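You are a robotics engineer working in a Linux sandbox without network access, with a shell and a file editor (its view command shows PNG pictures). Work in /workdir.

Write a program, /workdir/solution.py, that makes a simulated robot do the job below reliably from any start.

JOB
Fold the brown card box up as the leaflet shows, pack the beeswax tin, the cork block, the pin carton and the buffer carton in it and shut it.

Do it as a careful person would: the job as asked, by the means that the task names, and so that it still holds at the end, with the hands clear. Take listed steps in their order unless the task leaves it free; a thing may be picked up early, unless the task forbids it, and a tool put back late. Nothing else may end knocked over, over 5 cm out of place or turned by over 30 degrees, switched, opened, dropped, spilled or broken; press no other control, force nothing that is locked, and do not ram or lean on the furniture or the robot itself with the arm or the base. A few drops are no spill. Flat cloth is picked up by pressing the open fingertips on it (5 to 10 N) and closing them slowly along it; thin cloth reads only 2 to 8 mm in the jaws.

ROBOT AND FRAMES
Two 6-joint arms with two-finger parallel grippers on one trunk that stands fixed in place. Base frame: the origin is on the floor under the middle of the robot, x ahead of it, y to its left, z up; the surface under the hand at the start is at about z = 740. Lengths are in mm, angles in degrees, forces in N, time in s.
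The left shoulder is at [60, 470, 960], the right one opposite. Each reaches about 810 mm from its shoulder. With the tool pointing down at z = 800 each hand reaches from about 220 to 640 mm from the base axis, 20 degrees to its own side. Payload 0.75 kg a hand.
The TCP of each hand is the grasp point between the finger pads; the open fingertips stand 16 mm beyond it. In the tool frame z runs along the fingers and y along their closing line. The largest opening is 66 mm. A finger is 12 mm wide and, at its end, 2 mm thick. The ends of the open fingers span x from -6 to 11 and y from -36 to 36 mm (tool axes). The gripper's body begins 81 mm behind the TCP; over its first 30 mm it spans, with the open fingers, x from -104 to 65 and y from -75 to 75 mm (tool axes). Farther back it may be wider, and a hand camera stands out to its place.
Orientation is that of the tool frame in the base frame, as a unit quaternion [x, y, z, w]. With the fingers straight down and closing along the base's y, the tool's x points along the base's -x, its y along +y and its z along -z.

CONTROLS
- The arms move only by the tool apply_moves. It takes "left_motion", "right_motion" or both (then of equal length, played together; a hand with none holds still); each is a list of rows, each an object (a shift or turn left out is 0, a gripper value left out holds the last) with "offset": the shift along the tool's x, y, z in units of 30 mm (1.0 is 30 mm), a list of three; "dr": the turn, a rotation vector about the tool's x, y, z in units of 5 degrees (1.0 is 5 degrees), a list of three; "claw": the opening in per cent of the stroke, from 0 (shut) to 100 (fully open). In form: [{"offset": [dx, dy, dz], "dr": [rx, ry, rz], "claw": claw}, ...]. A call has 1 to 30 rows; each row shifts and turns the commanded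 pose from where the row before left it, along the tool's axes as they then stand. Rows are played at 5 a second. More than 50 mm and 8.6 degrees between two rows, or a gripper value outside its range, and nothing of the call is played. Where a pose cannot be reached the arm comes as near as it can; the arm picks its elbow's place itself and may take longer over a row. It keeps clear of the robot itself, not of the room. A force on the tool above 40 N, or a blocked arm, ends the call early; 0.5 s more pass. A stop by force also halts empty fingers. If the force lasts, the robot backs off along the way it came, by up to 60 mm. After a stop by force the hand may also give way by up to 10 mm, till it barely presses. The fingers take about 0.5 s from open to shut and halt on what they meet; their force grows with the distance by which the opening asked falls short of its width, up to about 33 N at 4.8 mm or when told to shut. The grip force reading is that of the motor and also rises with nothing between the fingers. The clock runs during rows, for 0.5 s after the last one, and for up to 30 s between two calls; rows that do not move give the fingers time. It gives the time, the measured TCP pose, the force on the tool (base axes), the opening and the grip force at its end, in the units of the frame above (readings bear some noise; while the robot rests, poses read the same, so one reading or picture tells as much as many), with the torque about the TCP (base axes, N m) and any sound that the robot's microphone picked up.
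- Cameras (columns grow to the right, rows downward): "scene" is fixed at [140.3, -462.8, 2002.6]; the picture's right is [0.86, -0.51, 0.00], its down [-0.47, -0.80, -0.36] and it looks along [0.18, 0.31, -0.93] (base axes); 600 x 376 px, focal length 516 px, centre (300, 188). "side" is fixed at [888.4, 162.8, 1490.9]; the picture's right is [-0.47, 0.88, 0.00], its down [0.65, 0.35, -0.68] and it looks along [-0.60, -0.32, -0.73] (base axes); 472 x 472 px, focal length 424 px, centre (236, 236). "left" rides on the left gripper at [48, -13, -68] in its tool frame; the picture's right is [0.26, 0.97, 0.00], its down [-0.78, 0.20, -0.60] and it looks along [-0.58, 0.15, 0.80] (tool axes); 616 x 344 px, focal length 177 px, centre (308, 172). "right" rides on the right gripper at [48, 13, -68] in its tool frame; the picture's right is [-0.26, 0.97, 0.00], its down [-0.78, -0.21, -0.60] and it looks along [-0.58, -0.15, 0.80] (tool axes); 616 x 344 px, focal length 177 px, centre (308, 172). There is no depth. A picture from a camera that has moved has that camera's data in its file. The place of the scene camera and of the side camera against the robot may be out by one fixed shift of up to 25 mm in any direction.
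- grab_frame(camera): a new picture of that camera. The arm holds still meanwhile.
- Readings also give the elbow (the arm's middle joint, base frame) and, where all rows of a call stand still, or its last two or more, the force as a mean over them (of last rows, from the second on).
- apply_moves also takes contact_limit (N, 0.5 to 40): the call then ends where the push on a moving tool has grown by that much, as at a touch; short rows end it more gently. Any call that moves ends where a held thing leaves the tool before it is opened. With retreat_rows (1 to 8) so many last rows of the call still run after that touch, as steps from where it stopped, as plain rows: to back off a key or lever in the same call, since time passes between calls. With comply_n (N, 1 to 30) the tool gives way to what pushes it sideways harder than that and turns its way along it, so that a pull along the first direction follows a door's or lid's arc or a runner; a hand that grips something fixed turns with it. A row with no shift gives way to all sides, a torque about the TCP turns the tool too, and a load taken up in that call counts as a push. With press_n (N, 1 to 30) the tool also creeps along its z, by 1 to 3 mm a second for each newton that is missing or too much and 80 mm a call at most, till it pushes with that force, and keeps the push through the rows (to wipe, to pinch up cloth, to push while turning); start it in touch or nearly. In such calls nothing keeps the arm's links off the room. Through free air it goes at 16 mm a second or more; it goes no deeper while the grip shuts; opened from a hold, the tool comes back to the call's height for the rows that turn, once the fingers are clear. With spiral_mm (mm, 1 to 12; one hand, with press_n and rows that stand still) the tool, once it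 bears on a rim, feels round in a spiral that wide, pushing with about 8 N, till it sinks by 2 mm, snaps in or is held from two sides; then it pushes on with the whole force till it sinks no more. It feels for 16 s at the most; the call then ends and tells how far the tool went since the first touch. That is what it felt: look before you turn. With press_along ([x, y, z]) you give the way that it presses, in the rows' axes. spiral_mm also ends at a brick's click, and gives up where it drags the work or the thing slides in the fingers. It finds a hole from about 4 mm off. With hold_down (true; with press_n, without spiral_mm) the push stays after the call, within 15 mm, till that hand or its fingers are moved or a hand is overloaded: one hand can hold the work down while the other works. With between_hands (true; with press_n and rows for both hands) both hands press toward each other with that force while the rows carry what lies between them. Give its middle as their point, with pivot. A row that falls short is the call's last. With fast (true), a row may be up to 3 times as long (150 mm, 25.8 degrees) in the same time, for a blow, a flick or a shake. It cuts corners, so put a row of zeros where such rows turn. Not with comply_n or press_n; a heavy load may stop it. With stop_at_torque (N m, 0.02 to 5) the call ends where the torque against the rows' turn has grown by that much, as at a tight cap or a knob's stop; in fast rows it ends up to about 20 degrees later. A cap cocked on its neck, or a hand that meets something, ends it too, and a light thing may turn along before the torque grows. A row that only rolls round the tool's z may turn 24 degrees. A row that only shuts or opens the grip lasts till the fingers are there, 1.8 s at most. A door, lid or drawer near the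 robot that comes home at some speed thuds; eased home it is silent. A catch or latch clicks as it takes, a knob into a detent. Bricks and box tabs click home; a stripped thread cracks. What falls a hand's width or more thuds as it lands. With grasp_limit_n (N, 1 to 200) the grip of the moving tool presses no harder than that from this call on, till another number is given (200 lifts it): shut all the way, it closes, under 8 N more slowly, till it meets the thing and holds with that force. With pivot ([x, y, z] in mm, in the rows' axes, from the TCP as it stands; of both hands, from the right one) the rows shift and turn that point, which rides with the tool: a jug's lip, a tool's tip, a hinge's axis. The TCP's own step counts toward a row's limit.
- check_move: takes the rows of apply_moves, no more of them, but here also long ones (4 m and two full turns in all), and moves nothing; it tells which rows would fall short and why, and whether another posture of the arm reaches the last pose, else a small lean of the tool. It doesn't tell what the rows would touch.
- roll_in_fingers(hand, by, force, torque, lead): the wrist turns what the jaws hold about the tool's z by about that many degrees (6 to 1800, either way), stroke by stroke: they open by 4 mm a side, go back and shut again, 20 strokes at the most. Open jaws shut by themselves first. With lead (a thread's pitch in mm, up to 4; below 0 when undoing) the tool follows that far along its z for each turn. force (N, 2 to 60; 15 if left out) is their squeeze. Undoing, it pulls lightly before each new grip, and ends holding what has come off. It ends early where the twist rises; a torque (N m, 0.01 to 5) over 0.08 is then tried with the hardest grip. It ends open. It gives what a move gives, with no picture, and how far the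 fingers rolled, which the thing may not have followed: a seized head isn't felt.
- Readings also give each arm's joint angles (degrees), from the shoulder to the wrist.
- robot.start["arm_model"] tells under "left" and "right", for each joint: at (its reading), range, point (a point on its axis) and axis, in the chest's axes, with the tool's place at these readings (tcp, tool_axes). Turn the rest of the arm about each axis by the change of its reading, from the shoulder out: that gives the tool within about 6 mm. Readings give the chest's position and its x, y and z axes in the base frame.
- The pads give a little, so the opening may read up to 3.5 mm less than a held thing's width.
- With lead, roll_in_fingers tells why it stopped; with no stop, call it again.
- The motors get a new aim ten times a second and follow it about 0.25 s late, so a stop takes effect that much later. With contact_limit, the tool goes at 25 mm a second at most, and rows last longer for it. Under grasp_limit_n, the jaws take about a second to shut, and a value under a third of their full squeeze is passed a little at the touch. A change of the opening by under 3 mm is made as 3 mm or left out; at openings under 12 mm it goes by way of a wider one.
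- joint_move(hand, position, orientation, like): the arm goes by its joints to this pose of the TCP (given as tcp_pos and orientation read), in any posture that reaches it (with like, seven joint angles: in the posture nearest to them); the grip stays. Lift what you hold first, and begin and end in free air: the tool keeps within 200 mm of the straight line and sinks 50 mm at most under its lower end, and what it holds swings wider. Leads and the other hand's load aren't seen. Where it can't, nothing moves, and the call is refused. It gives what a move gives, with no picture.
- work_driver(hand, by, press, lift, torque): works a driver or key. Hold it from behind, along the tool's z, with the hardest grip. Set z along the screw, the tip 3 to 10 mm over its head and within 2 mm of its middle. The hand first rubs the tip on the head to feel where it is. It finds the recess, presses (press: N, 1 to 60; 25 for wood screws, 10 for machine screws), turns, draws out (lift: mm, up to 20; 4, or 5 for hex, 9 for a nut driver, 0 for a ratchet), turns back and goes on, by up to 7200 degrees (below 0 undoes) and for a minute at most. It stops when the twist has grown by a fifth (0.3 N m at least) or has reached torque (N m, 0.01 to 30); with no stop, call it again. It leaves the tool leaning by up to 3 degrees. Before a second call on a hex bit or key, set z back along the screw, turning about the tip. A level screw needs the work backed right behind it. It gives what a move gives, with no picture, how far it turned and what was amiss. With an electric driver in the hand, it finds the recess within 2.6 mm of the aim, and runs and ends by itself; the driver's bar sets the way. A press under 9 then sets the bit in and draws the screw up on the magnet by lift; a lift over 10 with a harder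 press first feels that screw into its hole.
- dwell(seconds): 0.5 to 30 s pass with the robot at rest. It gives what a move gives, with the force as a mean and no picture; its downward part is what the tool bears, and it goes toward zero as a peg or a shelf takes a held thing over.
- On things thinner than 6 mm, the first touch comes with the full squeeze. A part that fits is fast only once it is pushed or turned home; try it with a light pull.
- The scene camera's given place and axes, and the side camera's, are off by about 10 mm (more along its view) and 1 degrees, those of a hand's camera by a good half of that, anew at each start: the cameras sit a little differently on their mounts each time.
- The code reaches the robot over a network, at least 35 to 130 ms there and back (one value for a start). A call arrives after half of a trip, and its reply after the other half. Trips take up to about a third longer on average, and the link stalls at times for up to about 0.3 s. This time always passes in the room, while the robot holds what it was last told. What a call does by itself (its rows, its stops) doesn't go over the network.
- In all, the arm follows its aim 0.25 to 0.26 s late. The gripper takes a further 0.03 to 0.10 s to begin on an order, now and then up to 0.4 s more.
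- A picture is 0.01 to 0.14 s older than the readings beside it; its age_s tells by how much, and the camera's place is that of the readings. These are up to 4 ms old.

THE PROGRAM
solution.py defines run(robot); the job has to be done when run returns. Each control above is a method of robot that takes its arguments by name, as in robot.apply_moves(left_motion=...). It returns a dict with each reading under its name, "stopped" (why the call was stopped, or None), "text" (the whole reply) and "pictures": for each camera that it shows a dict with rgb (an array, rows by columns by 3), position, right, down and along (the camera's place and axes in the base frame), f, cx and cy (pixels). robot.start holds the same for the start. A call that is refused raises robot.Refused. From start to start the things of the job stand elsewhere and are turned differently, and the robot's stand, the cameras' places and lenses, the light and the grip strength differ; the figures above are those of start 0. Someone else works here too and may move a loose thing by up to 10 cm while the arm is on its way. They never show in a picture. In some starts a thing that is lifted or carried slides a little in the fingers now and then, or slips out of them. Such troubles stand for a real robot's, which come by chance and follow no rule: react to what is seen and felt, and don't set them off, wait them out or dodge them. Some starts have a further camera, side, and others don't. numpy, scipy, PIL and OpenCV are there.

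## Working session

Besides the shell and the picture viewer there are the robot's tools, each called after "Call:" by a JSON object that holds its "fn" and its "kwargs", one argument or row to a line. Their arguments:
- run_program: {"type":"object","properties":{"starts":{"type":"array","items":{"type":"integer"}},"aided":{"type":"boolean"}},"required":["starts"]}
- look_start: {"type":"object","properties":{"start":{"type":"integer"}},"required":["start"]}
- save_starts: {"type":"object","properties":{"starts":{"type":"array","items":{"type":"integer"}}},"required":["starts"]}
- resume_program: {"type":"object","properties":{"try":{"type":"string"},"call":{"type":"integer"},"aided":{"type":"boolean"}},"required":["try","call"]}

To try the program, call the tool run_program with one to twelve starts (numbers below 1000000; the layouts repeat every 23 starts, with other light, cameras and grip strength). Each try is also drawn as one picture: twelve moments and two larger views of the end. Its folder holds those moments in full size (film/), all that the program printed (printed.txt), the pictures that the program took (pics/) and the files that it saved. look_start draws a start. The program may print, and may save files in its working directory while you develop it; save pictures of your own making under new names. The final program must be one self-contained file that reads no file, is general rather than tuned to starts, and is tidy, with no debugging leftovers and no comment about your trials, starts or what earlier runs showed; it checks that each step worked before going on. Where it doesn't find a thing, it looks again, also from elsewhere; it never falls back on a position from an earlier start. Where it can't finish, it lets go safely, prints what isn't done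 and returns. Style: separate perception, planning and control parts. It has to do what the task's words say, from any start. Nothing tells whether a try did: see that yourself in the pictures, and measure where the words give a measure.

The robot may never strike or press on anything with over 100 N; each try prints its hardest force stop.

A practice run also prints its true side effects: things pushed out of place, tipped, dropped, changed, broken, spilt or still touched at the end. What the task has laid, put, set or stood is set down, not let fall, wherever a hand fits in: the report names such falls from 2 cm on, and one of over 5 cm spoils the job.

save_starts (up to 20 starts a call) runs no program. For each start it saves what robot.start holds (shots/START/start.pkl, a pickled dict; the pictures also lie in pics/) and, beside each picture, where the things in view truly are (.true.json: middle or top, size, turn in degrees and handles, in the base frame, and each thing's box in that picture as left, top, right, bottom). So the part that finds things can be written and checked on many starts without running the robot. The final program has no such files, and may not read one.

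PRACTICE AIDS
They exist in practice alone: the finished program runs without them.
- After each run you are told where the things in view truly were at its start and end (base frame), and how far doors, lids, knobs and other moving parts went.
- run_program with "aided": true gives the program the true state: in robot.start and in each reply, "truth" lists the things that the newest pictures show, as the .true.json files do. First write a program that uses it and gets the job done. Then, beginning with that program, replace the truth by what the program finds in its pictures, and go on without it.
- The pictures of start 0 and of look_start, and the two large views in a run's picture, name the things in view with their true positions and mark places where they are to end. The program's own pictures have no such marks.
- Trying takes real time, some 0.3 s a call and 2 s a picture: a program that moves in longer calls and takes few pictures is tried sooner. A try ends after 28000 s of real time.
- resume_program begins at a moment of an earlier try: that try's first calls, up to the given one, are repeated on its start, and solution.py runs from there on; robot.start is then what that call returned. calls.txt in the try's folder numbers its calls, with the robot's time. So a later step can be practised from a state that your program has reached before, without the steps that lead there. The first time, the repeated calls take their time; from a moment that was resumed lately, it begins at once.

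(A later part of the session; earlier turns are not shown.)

View /workdir/v/a.png

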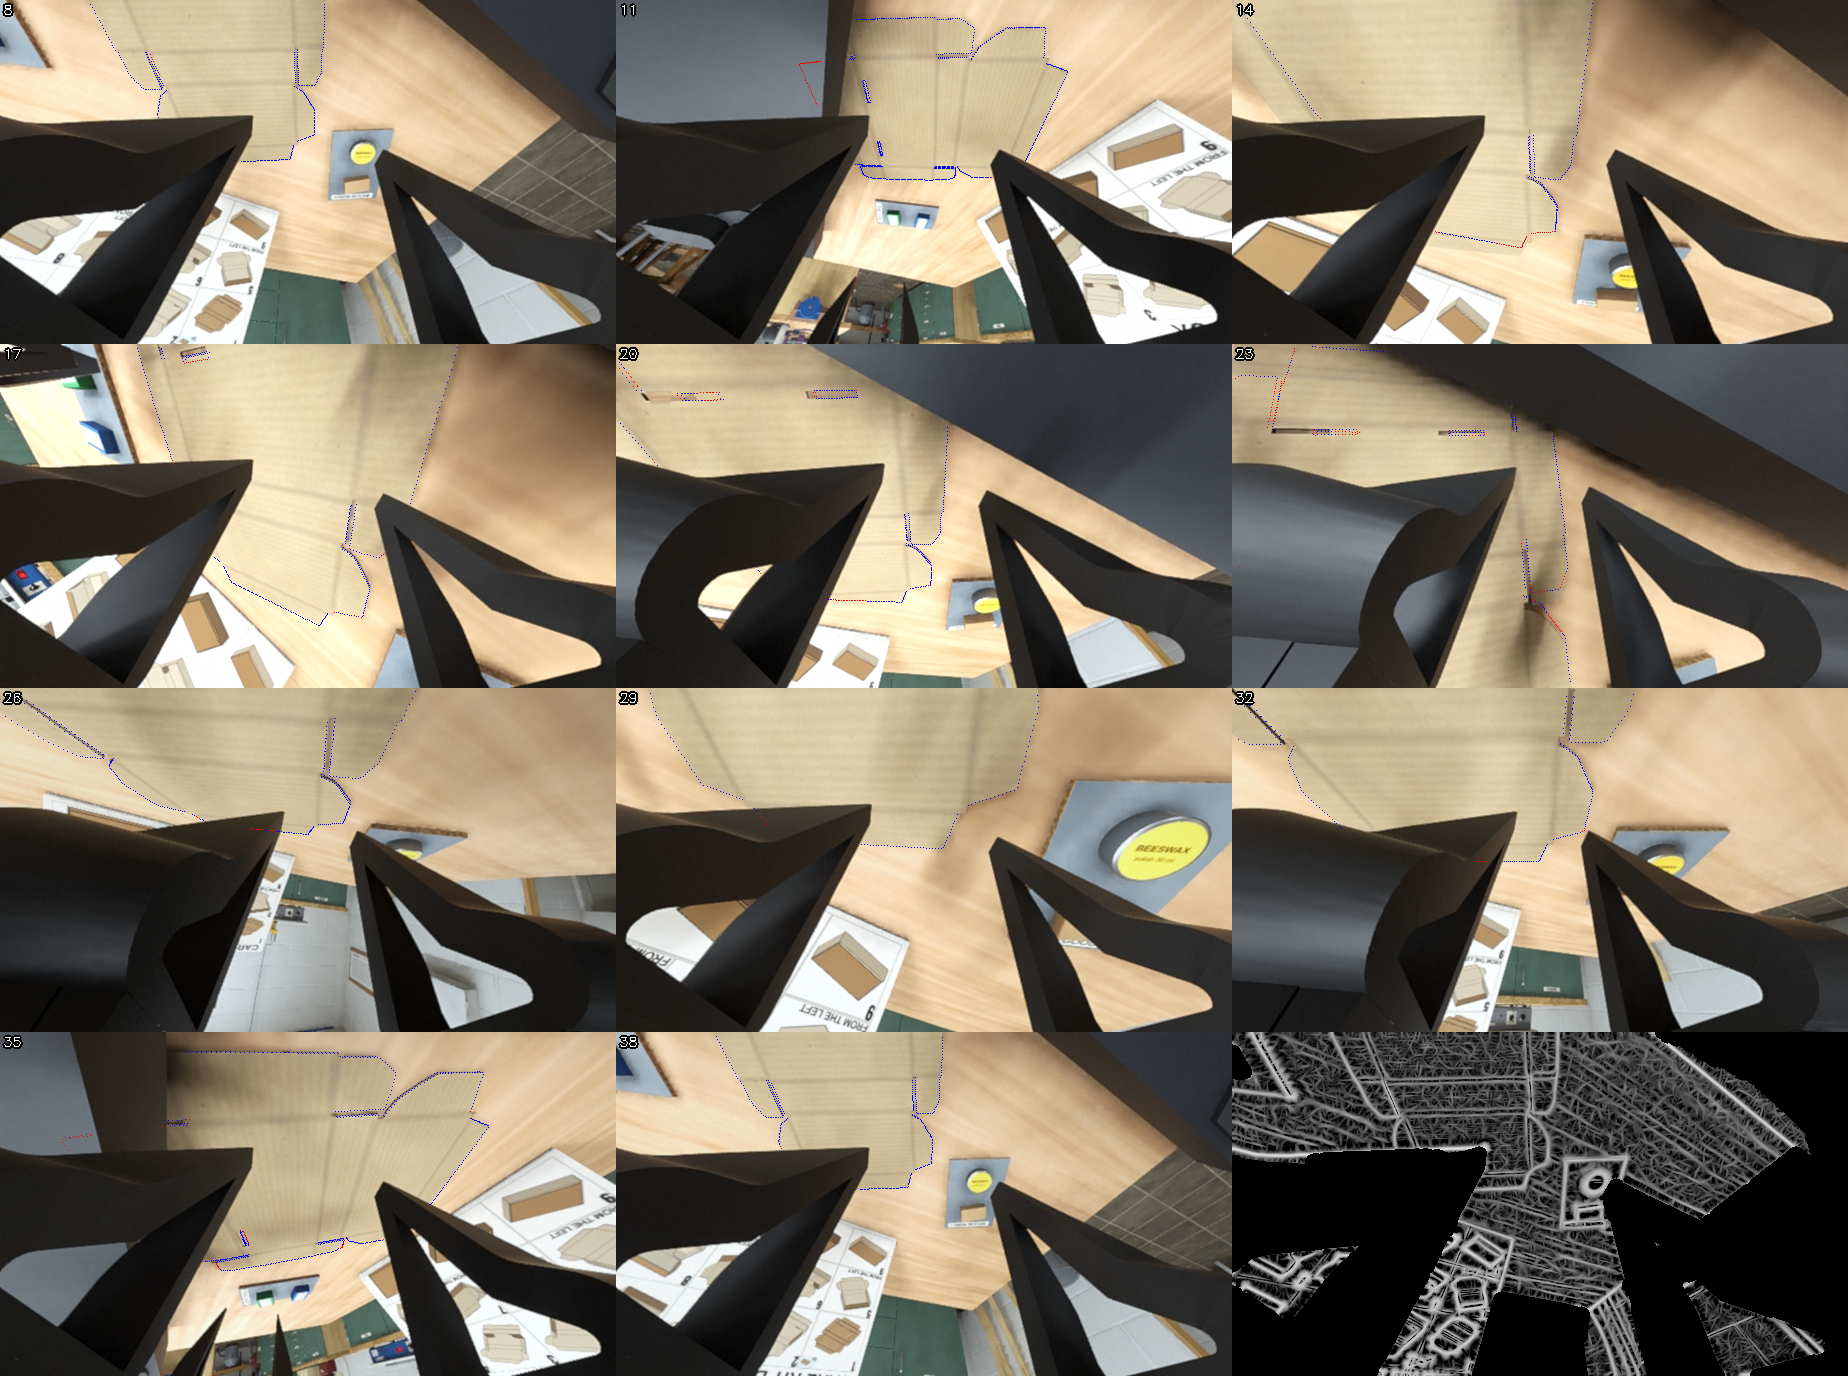

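```bash
cd /workdir && ls && wc -l src/*.py *.py && cat src/p0_base.py src/p1_model.py
```

```text
L
__pycache__
an1.py
an2.py
an3.py
an4.py
an5.py
avg.npy
avg.py
col.py
dev.py
dv.py
ex.py
geo0.py
kin.py
mont.py
pics
pv.py
rect.py
runs
shots
solution.py
src
start0
t1.py
t2.py
t3.py
v
   50 src/p0_base.py
  111 src/p1_model.py
  282 src/p2_see.py
  304 src/p3_control.py
   15 an1.py
   21 an2.py
   16 an3.py
   10 an4.py
   19 an5.py
   39 avg.py
   59 col.py
   67 dev.py
   55 dv.py
  525 ex.py
   18 geo0.py
   28 kin.py
   18 mont.py
   26 pv.py
   20 rect.py
   17 solution.py
    9 t1.py
   26 t2.py
    5 t3.py
 1740 total
import copy
import re
from dataclasses import dataclass, field, replace

import cv2
import numpy as np
from scipy.spatial.transform import Rotation

HANDS = ("left", "right")
SIGN = {"left": 1, "right": -1}
OTHER = {"left": "right", "right": "left"}
EX, EY, EZ = np.eye(3)


class Failed(Exception):
    """A step could not be done."""


def vec(*values):
    return np.array(values, float)


def unit(v):
    v = np.asarray(v, float)
    return v / np.linalg.norm(v)


def spin(rotvec):
    """Rotation matrix of a rotation vector (radians)."""
    return cv2.Rodrigues(np.asarray(rotvec, float))[0]


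def rotvec_of(matrix):
    return Rotation.from_matrix(matrix).as_rotvec()


def turn(axis, degrees):
    return spin(np.radians(degrees) * unit(axis))


def sind(degrees):
    return np.sin(np.radians(degrees))


def cosd(degrees):
    return np.cos(np.radians(degrees))


def wrap(degrees, period=360.0):
    return (degrees + period / 2) % period - period / 2
from p0_base import *

# ----------------------------------------------------------------------------
# The box. Its frame lies on the table under the middle of the base, with X
# toward the lid, Y to the left and Z up.
# ----------------------------------------------------------------------------

CARD = 3.0


@dataclass
class Panel:
    parent: str
    hinge: np.ndarray       # a point on its crease
    out: np.ndarray         # from the crease toward the free edge, when flat
    outline: np.ndarray


def make_panels():
    panels = {}

    def add(name, parent, hinge, out, outline):
        panels[name] = Panel(parent, vec(*hinge, CARD / 2), out, np.array(outline, float))

    def strip(x0, y0, x1, y1):
        return [(x0, -y0), (x1, -y1), (x1, y1), (x0, y0)]

    add("base", "", (0, 0), EX, strip(-61.5, 106.5, 61.5, 106.5))
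    add("front wall", "base", (-61.5, 0), -EX, strip(-61.5, 105.5, -104.6, 105.5))
    add("wall top", "front wall", (-104.6, 0), -EX, strip(-104.6, 104, -111.1, 104))
    add("inner wall", "wall top", (-111.1, 0), -EX, strip(-111.1, 103.5, -150.5, 100))
    add("back wall", "base", (61.5, 0), EX, strip(61.5, 105, 104.7, 105))
    add("lid", "back wall", (104.7, 0), EX, strip(104.7, 102, 217.5, 102))
    add("flap", "lid", (217.5, 0), EX, strip(217.5, 96, 252.5, 85.5))
    for hand, s in SIGN.items():
        side, flip = hand + " side", vec(1, s)
        add(side, "base", (0, s * 106.5), s * EY, flip * [
            (-58.3, 106.5), (58.3, 106.5), (58.3, 149.7), (-58.3, 149.7)])
        add(hand + " front ear", side, (-58.3, s * 128), -EX, flip * [
            (-58.3, 109.5), (-58.3, 147.6), (-94, 147.6), (-112.5, 138), (-112.5, 109.5)])
        add(hand + " back ear", side, (58.3, s * 128), EX, flip * [
            (58.3, 110), (58.3, 147.6), (90, 147.6), (109, 137.5), (109, 110)])
        add(hand + " wing", "lid", (160, s * 102), s * EY, flip * [
            (110, 102), (119, 117.5), (150, 137), (198, 137), (211, 102)])
    return panels


def make_lines():
    """Cut edges (panel, ends, outward normal) and creases (ends) of the flat blank."""
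    creases = {}
    for name, panel in PANELS.items():
        ends = panel.outline[np.abs((panel.outline - panel.hinge[:2]) @ panel.out[:2]) < 0.1]
        if panel.parent:
            creases[name] = np.insert(ends, 2, CARD / 2, axis=1)
    cuts = []
    for name, panel in PANELS.items():
        joined = [creases[n] for n in creases if name in (n, PANELS[n].parent)]
        slots = [np.array([(x, s * y) for x, y in SLOT]) for s in (1, -1) if name == "base"]
        for outline in [panel.outline] + slots:
            for start, end in zip(outline, np.roll(outline, -1, 0)):
                outward = unit((end - start)[::-1] * [1, -1])
                outward *= np.sign(outward @ (start - outline.mean(0))) * (1 if outline is panel.outline else -1)
                if not any(np.abs((ends[:, :2] - start) @ outward).max() < 0.1 for ends in joined):
                    cuts.append((name, start, end, outward))
    return cuts, creases


PANELS = make_panels()
SLOT = [(-57.5, 40), (-52.5, 40), (-52.5, 76), (-57.5, 76)]
CUTS, CREASES = make_lines()


def beyond(name):
    """A panel and all that hang on it."""
    return [name] + [n for child, panel in PANELS.items() if panel.parent == name for n in beyond(child)]


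def panel_frames(angles):
    """Turn and shift that carry each panel from the flat blank to its folded place."""
    frames = {"": (np.eye(3), np.zeros(3))}
    for name, panel in PANELS.items():
        rot, shift = frames[panel.parent]
        fold = turn(np.cross(panel.out, EZ), angles.get(name, 0.0))
        frames[name] = rot @ fold, shift + rot @ (panel.hinge - fold @ panel.hinge)
    return frames


@dataclass
class Box:
    """Where the box is and how far each crease is folded. The root panel lies on the table."""
    origin: np.ndarray
    heading: float
    angles: dict = field(default_factory=lambda: dict.fromkeys(CREASES, 0.0))
    root: str = "base"

    @property
    def rot(self):
        return turn(EZ, self.heading)

    def at(self, *point):
        return self.origin + self.rot @ np.ravel(point)

    def frames(self):
        frames = panel_frames(self.angles)
        rot = self.rot @ frames[self.root][0].T
        shift = self.origin - rot @ frames[self.root][1]
        return {name: (rot @ frames[name][0], rot @ frames[name][1] + shift) for name in PANELS}

    def changed(self, move, folds):
        angles = {name: angle + folds.get(name, 0.0) for name, angle in self.angles.items()}
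        return Box(self.origin + vec(move[0], move[1], 0), self.heading + move[2], angles, self.root)
```

```bash
cd /workdir && cat src/p2_see.py
```

```text
from p1_model import *

# ----------------------------------------------------------------------------
# Perception
# ----------------------------------------------------------------------------

DIRECTIONS = 12     # of the edges that are told apart
NEUTRAL = 0.3       # edge strength that speaks neither for nor against a fit


def blur(image, sigma):
    return cv2.GaussianBlur(image, (0, 0), sigma)


def disc(radius):
    return cv2.getStructuringElement(cv2.MORPH_ELLIPSE, (2 * radius + 1, 2 * radius + 1))


class View:
    """A picture and the camera that took it."""

    def __init__(self, picture):
        self.rgb = np.asarray(picture["rgb"])
        self.position = np.array(picture["position"], float)
        axes = np.array([picture[key] for key in ("right", "down", "along")])
        self.axes = Rotation.from_matrix(axes.T).as_matrix()
        self.f = picture["f"]
        self.centre = vec(picture["cx"], picture["cy"]) - 0.5
        self.size = np.array(self.rgb.shape[1::-1])

    def moved(self, shift, rot, pivot):
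        """The same picture from a camera that is turned about a pivot and shifted."""
        view = copy.copy(self)
        view.position = pivot + shift + rot @ (self.position - pivot)
        view.axes = rot @ self.axes
        return view

    def local(self, points):
        return (points - self.position) @ self.axes

    def pixels(self, local):
        return self.centre + self.f * local[..., :2] / np.maximum(local[..., 2:], 5)

    def project(self, points):
        return self.pixels(self.local(points))

    def on_level(self, pixels, z):
        rays = np.insert((pixels - self.centre) / self.f, 2, 1, axis=-1) @ self.axes.T
        return self.position + rays * (z - self.position[2]) / np.minimum(rays[..., 2:], -0.05)


def robot_mask(rgb):
    """The black and grey parts of the robot."""
    smooth = blur(rgb.astype(np.float32), 1.0)
    value = smooth.max(2) / np.percentile(smooth[..., 0], 90)
    grey = smooth[..., 2] > 0.78 * smooth[..., 0]
    dark = ((value < 0.24) | (grey & (value < 0.5))).astype(np.uint8)
    return cv2.dilate(cv2.morphologyEx(dark, cv2.MORPH_OPEN, disc(3)), disc(4)) > 0


def colour_planes(rgb):
    """Lightness, and a tint that is lower on card than on wood, in light or shade."""
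    red, green, blue = cv2.split(np.log(blur(rgb.astype(np.float32), 0.6) + 10))
    return (red + green + blue) / 3, red - 1.7 * green + 0.7 * blue, red - blue


class EdgeMaps:
    """For each direction and pixel, how much of a sharp edge is there (0 to 1)."""

    def __init__(self, rgb):
        light, tint, warmth = colour_planes(rgb)
        trust = np.clip(np.exp(light) / 130, 0, 1)
        slopes = [(gain * cv2.Sobel(plane, -1, 1, 0) / 8, gain * cv2.Sobel(plane, -1, 0, 1) / 8)
                  for plane, gain in ((light, 1.0), (blur(tint, 1.0), 5 * trust),
                                      (blur(warmth, 0.6), 0.7 * trust))]
        self.hidden = robot_mask(rgb)
        v, u = np.mgrid[-7:8, -7:8].astype(np.float32)
        maps = []
        for angle in np.arange(DIRECTIONS) * np.pi / DIRECTIONS:
            c, s = np.float32(np.cos(angle)), np.float32(np.sin(angle))
            across, along = u * c + v * s, v * c - u * s
            line = np.exp(-across ** 2 / 0.5 - along ** 2 / 24)
            band = np.exp(-across ** 2 / 32 - along ** 2 / 8)
            strength = np.sqrt(sum(cv2.filter2D(du * c + dv * s, -1, line / line.sum()) ** 2
                                   for du, dv in slopes))
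            around = cv2.filter2D(strength, -1, band / band.sum())
            peak = np.maximum(strength - 0.8 * around, 0)
            maps.append(peak / (peak + 0.008 + 0.35 * around))
        self.maps = np.array(maps)
        self.maps[:, self.hidden] = 0
        self.spreads = {}

    def spread(self, radius):
        """Maps less their neutral level, in which an edge counts from this far off."""
        if radius not in self.spreads:
            maps = np.array([blur(cv2.dilate(m, disc(radius)), 0.5 + radius / 2.5)
                             for m in self.maps]) - (NEUTRAL - 0.08 + 0.012 * radius)
            maps[:, self.hidden] = np.maximum(maps[:, self.hidden], 0)
            maps[:, [0, -1]] = maps[:, :, [0, -1]] = 0
            self.spreads[radius] = maps.astype(np.float32)
        return self.spreads[radius]

    def read(self, radius, directions, pixels):
        maps = self.spread(radius)
        _, height, width = maps.shape
        u = np.clip(pixels[..., 0] + 0.5, 0, width - 1).astype(np.int32)
        v = np.clip(pixels[..., 1] + 0.5, 0, height - 1).astype(np.int32)
        return maps.ravel()[(directions * height + v) * width + u]


@dataclass
class Edges:
    """Points on the visible edges of a model, and how the unknowns move them."""
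    points: np.ndarray
    along: np.ndarray       # the piece of edge that each point stands for
    motion: np.ndarray      # by point, axis and unknown
    parts: np.ndarray

    def take(self, chosen):
        return Edges(self.points[chosen], self.along[chosen], self.motion[chosen], self.parts[chosen])


class Match:
    """The edges of a model, laid over a picture."""

    def __init__(self, view, maps, edges, margin):
        self.view, self.maps = view, maps
        pixels = view.project(edges.points)
        piece = view.project(edges.points + edges.along) - pixels
        length = np.linalg.norm(piece, axis=1) + 1e-9
        chosen = ((pixels > -margin) & (pixels < view.size + margin)).all(1)
        chosen &= view.local(edges.points)[:, 2] > 25
        self.edges, self.pixels = edges.take(chosen), pixels[chosen]
        self.normals = (piece[:, ::-1] * [1, -1] / length[:, None])[chosen]
        self.weights = np.minimum(length[chosen], 5).astype(np.float32) / 7
        angle = np.arctan2(self.normals[:, 1], self.normals[:, 0])
        self.directions = np.round(angle / np.pi * DIRECTIONS).astype(np.int32) % DIRECTIONS
        self.local = view.local(self.edges.points).astype(np.float32)
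        self.motion = np.einsum("nak,ab->knb", self.edges.motion, view.axes).astype(np.float32)
        flow = view.pixels(self.local + 0.01 * self.motion) - self.pixels
        self.flow = 100 * np.einsum("kna,na->nk", flow, self.normals)

    def scores(self, steps, radius, most=400):
        every = slice(None, None, len(self.local) // most + 1)
        motion = self.motion[:, every]
        moved = (steps.astype(np.float32) @ motion.reshape(len(motion), -1)).reshape(len(steps), -1, 3)
        pixels = self.view.pixels(self.local[every] + moved)
        return every.step * self.maps.read(radius, self.directions[every], pixels) @ self.weights[every]

    def strength(self):
        """Edge strength at each point, and whether the point can be seen at all."""
        u, v = np.clip(self.pixels, 0, self.view.size - 1).astype(int).T
        seen = ~self.maps.hidden[v, u] & ((self.pixels > 2) & (self.pixels < self.view.size - 3)).all(1)
        return self.maps.read(1, self.directions, self.pixels) + NEUTRAL, seen

    def search(self, start, radii, rng):
        """Steps of the unknowns, in units of their doubt, toward the best fits."""
        count = len(start)
        spread = self.flow.T @ (self.flow * self.weights[:, None]) / (self.weights.sum() + 1e-6)
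        steps = np.zeros((1, count))
        if radii[0] > 3:
            steps = np.vstack([steps, 1.1 * rng.standard_normal((5000, count)) - start])
        for radius in np.repeat(radii, 2):
            root = np.linalg.cholesky(np.linalg.inv(3 * count * spread / (radius + 1) ** 2 + 3 * np.eye(count)))
            for _ in range(2):
                worth = self.scores(steps, radius, 150 if radius > 3 else 500)
                worth -= 0.5 * ((start + steps) ** 2).sum(1)
                best = steps[np.argsort(-worth)[:60 if radius > 1 else 15]]
                noise = rng.standard_normal((len(best), 20, count)) @ root.T
                steps = (best[:, None] + noise * np.linspace(0, 1.6, 20)[:, None]).reshape(-1, count)
        return best[0]


@dataclass
class Fit:
    values: np.ndarray
    doubts: np.ndarray      # that are left
    worth: float
    match: Match

    def support(self, parts=None):
        """Mean edge strength on some parts, and the length of edge in view (pixels)."""
        strength, seen = self.match.strength()
        if parts is not None:
            seen &= np.isin(self.match.edges.parts, parts)
        weights = self.match.weights * seen
        return (weights @ strength) / (weights.sum() + 1e-6), 7 * weights.sum()


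def fit_edges(maps, scene_at, doubts, seed=0):
    """Find the unknowns for which scene_at(unknowns), a view and edges, fits a picture."""
    rng = np.random.default_rng(seed)

    def match_at(units, margin):
        view, edges = scene_at(units * doubts)
        return Match(view, maps, replace(edges, motion=edges.motion * doubts), margin)

    units = np.zeros(len(doubts))
    for radii, margin in (((10, 6, 3), 30), ((3, 2, 1), 5), ((1, 0), 0)):
        match = match_at(units, margin)
        if len(match.local) > 10:
            units = units + match.search(units, radii, rng)
    match = match_at(units, 0)
    strength, seen = match.strength()
    weights = match.weights * seen * (strength > 0.4) / 12
    known = match.flow.T @ (match.flow * weights[:, None]) + np.eye(len(doubts))
    worth = match.weights @ ((strength - NEUTRAL) * seen) - 0.5 * units @ units
    return Fit(units * doubts, doubts * np.sqrt(np.diag(np.linalg.inv(known))), worth, match)


def swing(points, pivot, axis):
    """Motion of points for each degree of a turn."""
    return np.radians(np.cross(axis, points - pivot))


def inside(outline, points):
    """Which points lie in a convex outline."""
    sides = np.roll(outline, -1, 0) - outline
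    offsets = points[:, None, :2] - outline
    turns = sides[:, 0] * offsets[..., 1] - sides[:, 1] * offsets[..., 0]
    return (turns > 0).all(1) | (turns < 0).all(1)


def box_edges(box, eye, free):
    """Edges of the box seen from a point, moved by its x, y, heading and the free creases."""
    frames = box.frames()
    eyes = {name: (eye - shift) @ rot for name, (rot, shift) in frames.items()}
    points, along, parts = [], [], []

    def add(name, start, end):
        rot, shift = frames[name]
        count = int(np.linalg.norm(end - start) / 3) + 1
        steps = (np.arange(count)[:, None] + 0.5) / count
        points.append((start + steps * (end - start)) @ rot.T + shift)
        along.append(np.tile(rot @ (end - start) / count, (count, 1)))
        parts.extend(count * [name])

    for name, start, end, outward in CUTS:
        facing = (eyes[name][:2] - start) @ outward > 0
        for z, in_view in ((CARD, eyes[name][2] > CARD), (0, eyes[name][2] < 0)):
            if in_view or facing:
                add(name, np.append(start, z), np.append(end, z))
    for name, (start, end) in CREASES.items():
        panel, angle = PANELS[name], box.angles[name]
        above = [eyes[n][2] > CARD for n in (name, panel.parent)]
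        corner = CARD / 2 * (EZ + np.tan(np.radians(min(angle, 110) / 2)) * panel.out)
        if angle > 25:
            side = 1 if all(above) else -0.7
            add(name, start + side * corner, end + side * corner)
    points, along, parts = np.vstack(points), np.vstack(along), np.array(parts)

    seen = np.ones(len(points), bool)
    for name, panel in PANELS.items():
        rot, shift = frames[name]
        local = (points - shift) @ rot
        height, eye_height = local[:, 2] - CARD / 2, eyes[name][2] - CARD / 2
        behind = (height * np.sign(eye_height) < -1.2) & (parts != name)
        share = (height / (height - eye_height + 1e-9))[behind, None]
        seen[behind] &= ~inside(panel.outline, local[behind] + share * (eyes[name] - local[behind]))
    points, along, parts = points[seen], along[seen], parts[seen]

    motion = [np.tile(EX, (len(points), 1)), np.tile(EY, (len(points), 1)), swing(points, box.origin, EZ)]
    for name in free:
        rot, shift = frames[name]
        panel = PANELS[name]
        carried = np.isin(parts, beyond(name)) - float(box.root in beyond(name))
        motion.append(carried[:, None] * swing(points, rot @ panel.hinge + shift, rot @ np.cross(panel.out, EZ)))
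    return Edges(points, along, np.stack(motion, -1), parts)


def fit_box(view, pivot, box, camera_doubt, box_doubt, crease_doubts, maps=None, seed=0):
    """Fit camera (shift, turn about the pivot), box (x, y, heading) and creases to a picture."""
    def scene_at(values):
        moved = view.moved(values[:3], spin(np.radians(values[3:6])), pivot)
        edges = box_edges(box.changed(values[6:9], dict(zip(crease_doubts, values[9:]))),
                          moved.position, crease_doubts)
        camera = [np.tile(-axis, (len(edges.points), 1)) for axis in np.eye(3)]
        camera += [-swing(edges.points, pivot + values[:3], axis) for axis in np.eye(3)]
        return moved, replace(edges, motion=np.dstack([np.stack(camera, -1), edges.motion]))

    doubts = np.r_[camera_doubt, box_doubt, list(crease_doubts.values())]
    return fit_edges(maps or EdgeMaps(view.rgb), scene_at, doubts, seed)
```

```bash
cd /workdir && cat src/p3_control.py
```

```text
from p0_base import *

# ----------------------------------------------------------------------------
# Control
# ----------------------------------------------------------------------------

TIP = 16.0          # fingertips beyond the TCP
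STROKE = 66.0       # largest opening
JOINTS = [0, 1, 3, 4, 5, 6]
STIFFNESS = vec(66, 300, 250, 50, 50, 20)                   # N m / rad
FRICTION = np.radians([0.10, 0.10, 0.42, 0.15, 0.24, 0.17])  # lag of a moving joint
SAG = np.radians([0.0, 0.05, 0.45, 0.0, 0.0, 0.0])          # rest beyond the command
FRICTION_BY_REACH = np.radians([0, 1.55, 0, 0, 0, 0]) / 1000  # more of both for each mm
SAG_BY_REACH = np.radians([0, 2.1, 0, 0, 0, 0]) / 1000


class Chain:
    """Kinematics of one arm, up to the middle between the fingertips."""

    def __init__(self, model, chest):
        self.rest = np.radians(np.array(model["at"])[JOINTS])
        self.limits = np.radians(np.array(model["range"])[JOINTS])
        self.points = np.array(model["point"])[JOINTS] + chest
        self.axes = np.array([unit(a) for a in np.array(model["axis"])[JOINTS]])
        self.tool = Rotation.from_matrix(np.array(model["tool_axes"]).T).as_matrix()
        self.tip = np.array(model["tcp"]) + chest + TIP * self.tool[:, 2]

    def forward(self, q):
        """Tip, tool axes and Jacobian at the joint angles q."""
        rot, shift = np.eye(3), np.zeros(3)
        points, axes = np.zeros((6, 3)), np.zeros((6, 3))
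        for i in range(6):
            points[i], axes[i] = rot @ self.points[i] + shift, rot @ self.axes[i]
            rot = rot @ spin(self.axes[i] * (q[i] - self.rest[i]))
            shift = points[i] - rot @ self.points[i]
        tip = rot @ self.tip + shift
        return tip, rot @ self.tool, np.vstack([np.cross(axes, tip - points).T, axes.T])

    def inverse(self, tip, rot, q):
        """Joint angles near q for a pose, and by how much they miss it."""
        weight = vec(1, 1, 1, 200, 200, 200)
        for _ in range(60):
            at, axes, jac = self.forward(q)
            miss = weight * np.r_[tip - at, rotvec_of(rot @ axes.T)]
            if np.linalg.norm(miss) < 0.02:
                break
            jac = jac * weight[:, None]
            step = np.linalg.solve(jac.T @ jac + 25 * np.eye(6), jac.T @ miss)
            q = np.clip(q + step / max(1, np.abs(step).max() / 0.3), *self.limits.T)
        return q, np.linalg.norm(miss)


@dataclass
class Goal:
    """Where the middle between the fingertips is to be, and how it is to push."""
    tip: np.ndarray
    rot: np.ndarray
    gap: float = 0.0
    force: np.ndarray = field(default_factory=lambda: np.zeros(3))

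    def moved(self, shift):
        return replace(self, tip=self.tip + shift)

    def toward(self, other, part):
        swing = rotvec_of(other.rot @ self.rot.T)
        return Goal(self.tip + part * (other.tip - self.tip), spin(part * swing) @ self.rot,
                    self.gap + part * (other.gap - self.gap),
                    self.force + part * (other.force - self.force))


class Arm:
    """One soft arm: turns goals into rows, allowing for sag, friction and give."""

    def __init__(self, hand, reading):
        self.hand = hand
        self.chain = Chain(reading["arm_model"][hand], np.array(reading["chest position"]))
        self.shift = np.zeros(3)    # true tip minus the tip as read
        self.twist = np.eye(3)      # true tool axes from those read
        self.sag = SAG.copy()
        self.slip = np.zeros(6)     # the way each joint last moved, -1 to 1
        self.q = self.chain.rest
        self.read(reading)
        self.restart()

    def read(self, reading):
        self.read_rot = Rotation.from_quat(reading[self.hand + "_orientation"]).as_matrix()
        self.read_tip = np.array(reading[self.hand + "_tcp_pos"]) + TIP * self.read_rot[:, 2]
        near = np.radians(np.array(reading[self.hand + "_joint angles"])[JOINTS])
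        self.q = self.chain.inverse(self.read_tip, self.read_rot, near)[0]
        self.gap = reading[self.hand + "_grip_width"]
        self.push = -np.array(reading[self.hand + "_wrist_force"])

    def restart(self):
        """Take the pose as read for the command, as the robot does after a stop."""
        self.command = self.tcp_at(self.q - self.droop(self.q))
        self.aim = self.q.copy()
        self.goal = Goal(self.tip, self.rot, self.gap)

    @property
    def tip(self):
        return self.read_tip + self.shift

    @property
    def rot(self):
        return self.twist @ self.read_rot

    def solve(self, goal, near=None):
        near = self.aim if near is None else near
        return self.chain.inverse(goal.tip - self.shift, self.twist.T @ goal.rot, near)

    def glide(self, *goals):
        """Goals along straight lines in the joints, through the given ones."""
        path, q, gap = [], self.aim, self.goal.gap
        for goal in goals:
            end, miss = self.solve(goal, self.chain.rest)
            if miss > 3:
                raise Failed(f"the {self.hand} hand cannot reach {np.round(goal.tip)}")
            count = int(np.degrees(np.abs(end - q).max()) / 6) + 1
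            for part in np.arange(1, count + 1) / count:
                tip, rot, _ = self.chain.forward(q + part * (end - q))
                path.append(Goal(tip + self.shift, self.twist @ rot, gap + part * (goal.gap - gap)))
            q, gap = end, goal.gap
        return path

    def steps(self, goal, step, swing):
        angle = np.degrees(np.linalg.norm(rotvec_of(goal.rot @ self.goal.rot.T)))
        return int(np.ceil(max(np.linalg.norm(goal.tip - self.goal.tip) / step, angle / swing,
                               np.linalg.norm(goal.force - self.goal.force) / 6, 1e-3)))

    def command_for(self, goal):
        """Joint command that brings the arm on to a goal close to the last one."""
        q, miss = self.solve(goal)
        if miss > 3:
            raise Failed(f"the {self.hand} hand cannot reach {np.round(goal.tip)}")
        lever = self.chain.forward(q)[2][:3].T / 1000 / STIFFNESS[:, None]
        give = lever @ goal.force
        motion = q - self.aim + 0.3 * lever @ (goal.force - self.goal.force)
        self.slip = np.clip(self.slip + motion / np.radians(0.08), -1, 1)
        self.aim, self.goal = q, goal
        lag = (FRICTION + self.reach(q) * FRICTION_BY_REACH) * self.slip
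        return self.tcp_at(q - self.droop(q) + lag + give)

    def tcp_at(self, q):
        tip, rot, _ = self.chain.forward(q)
        return tip - TIP * rot[:, 2], rot

    def reach(self, q):
        """Lever of the gripper's weight about the shoulder."""
        _, rot, jac = self.chain.forward(q)
        return abs(jac[2, 1] - np.cross(jac[3:, 1], 130 * rot[:, 2])[2])

    def droop(self, q):
        return self.sag + self.reach(q) * SAG_BY_REACH

    def way_to(self, command):
        """Shift and turn, in the units of a row, from the last command to this one."""
        position, rot = self.command
        return (rot.T @ (command[0] - position) / 30,
                np.degrees(rotvec_of(rot.T @ command[1])) / 5)

    def row(self, command, part, gap):
        """A row that goes the given part of the way to a command."""
        offset, swing = (np.round(part * v, 2) for v in self.way_to(command))
        position, rot = self.command
        self.command = position + rot @ offset * 30, rot @ spin(np.radians(swing * 5))
        return {"offset": offset.tolist(), "dr": swing.tolist(),
                "claw": float(np.clip(100 * gap / STROKE, 0, 100))}

    def adopt(self, force):
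        """The goal of staying where the tip has come to bear, pushing with this force."""
        self.goal = replace(self.goal, tip=self.tip, force=force)
        self.aim = self.solve(self.goal)[0]
        return self.goal

    def learn_sag(self):
        """In free air, whatever is left of the miss is sag."""
        self.sag += 0.6 * (self.q - self.aim)


class Rig:
    """Both arms."""

    def __init__(self, robot):
        self.robot = robot
        self.reading = robot.start
        self.arms = {hand: Arm(hand, robot.start) for hand in HANDS}

    def __getitem__(self, hand):
        return self.arms[hand]

    def take(self, reading):
        self.reading = reading
        for arm in self.arms.values():
            arm.read(reading)

    def jump(self, hand, goal):
        """Go by the joints through free air; this also sets the command afresh."""
        arm = self[hand]
        q = arm.solve(goal, arm.chain.rest)[0]
        tip, rot, _ = arm.chain.forward(q)
        before = arm.q
        self.take(self.robot.joint_move(
            hand=hand, position=(tip - TIP * rot[:, 2]).tolist(),
            orientation=Rotation.from_matrix(rot).as_quat().tolist(),
            like=np.insert(np.degrees(q), 2, 0.0).tolist()))
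        arm.restart()
        arm.command = tip - TIP * rot[:, 2], rot
        arm.slip = np.sign(arm.q - before)
        arm.sag = SAG.copy()

    def move(self, paths, step=35.0, swing=6.5, rest=0, carrying=False, **options):
        """Play goals, or lists of them, by hand. Tells whether all was played."""
        paths = {h: p if isinstance(p, list) else [p] for h, p in paths.items()}
        stages = [{hand: path[min(i, len(path) - 1)] for hand, path in paths.items()}
                  for i in range(max(map(len, paths.values())))]
        for _ in range(5):
            held = {h: arm.goal for h, arm in self.arms.items() if arm.goal.force.any()}
            left = self.play(stages, step, swing, rest, options)
            if not left:
                return True
            if carrying or "left the tool" not in self.reading["stopped"]:
                break
            stages = [{**held, **stage} for stage in left]
        return False

    def play(self, stages, step, swing, rest, options):
        """Gives the stages that a stop has left unplayed."""
        rows, stage_of_row = {hand: [] for hand in stages[0]}, []
        for i, ends in enumerate(stages + rest * stages[-1:]):
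            starts = {hand: self[hand].goal for hand in ends}
            count = max(self[hand].steps(end, step, swing) for hand, end in ends.items())
            for k in range(1, count + 1):
                added = self.add_rows(rows, {h: starts[h].toward(ends[h], k / count) for h in ends})
                stage_of_row += added * [min(i, len(stages) - 1)]
        for i in range(0, len(stage_of_row), 30):
            motions = {hand + "_motion": rows[hand][i:i + 30] for hand in rows}
            self.take(self.robot.apply_moves(**motions, **options))
            if self.reading["stopped"]:
                for arm in self.arms.values():
                    arm.restart()
                row = re.search(r"row (\d+)", self.reading["text"])
                return stages[stage_of_row[i + (int(row[1]) - 1 if row else 0)]:]
        return []

    def add_rows(self, rows, goals):
        ends = {hand: self[hand].command_for(goal) for hand, goal in goals.items()}
        longest = max(np.linalg.norm(v) for h in goals for v in self[h].way_to(ends[h]))
        count = int(longest / 1.6) + 1
        for left in range(count, 0, -1):
            for hand, end in ends.items():
                rows[hand].append(self[hand].row(end, 1 / left, goals[hand].gap))
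        return count

    def place(self, paths, within=3.0, **options):
        """Move through free air and settle on the last goal."""
        done = self.move(paths, **options)
        for last in (False, False, True):
            if not done:
                break
            for hand in paths:
                self[hand].learn_sag()
            paths = {h: self[h].goal for h in paths
                     if np.linalg.norm(self[h].tip - self[h].goal.tip) > within}
            if last or not paths:
                break
            done = self.move(paths)
        return done

    def feel(self, hand, path=None, newtons=3.0, **options):
        """Keep the fingertips lightly on what lies below, first letting them sink on to it."""
        arm = self[hand]
        done = self.move({hand: path or arm.goal}, press_n=newtons,
                         press_along=(-arm.command[1][2]).tolist(), **options)
        if done:
            crept = (arm.tip[2] - arm.goal.tip[2]) * EZ
            arm.command = arm.command[0] + crept, arm.command[1]
            arm.goal = arm.goal.moved(crept)
            arm.aim = arm.solve(arm.goal)[0]
        return done

    def land(self, hand, depth=20.0):
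        """Sink till the fingertips bear on something."""
        arm = self[hand]
        floor = arm.tip[2] - depth
        while arm.tip[2] > floor:
            before = arm.tip[2]
            if not self.feel(hand, newtons=4.0, rest=7):
                return False
            if arm.push[2] < -5 or before - arm.tip[2] < 0.5:
                return True
        return False

    def press(self, hand, newtons):
        """Bear down on the spot where the fingertips stand."""
        arm = self[hand]
        force = -(newtons - 3) * EZ
        for _ in range(3):
            if not self.move({hand: replace(arm.goal, force=force)}):
                return False
            missing = newtons + arm.push[2]
            if abs(missing) < 4:
                break
            force = force - 0.8 * missing * EZ
        return True
```

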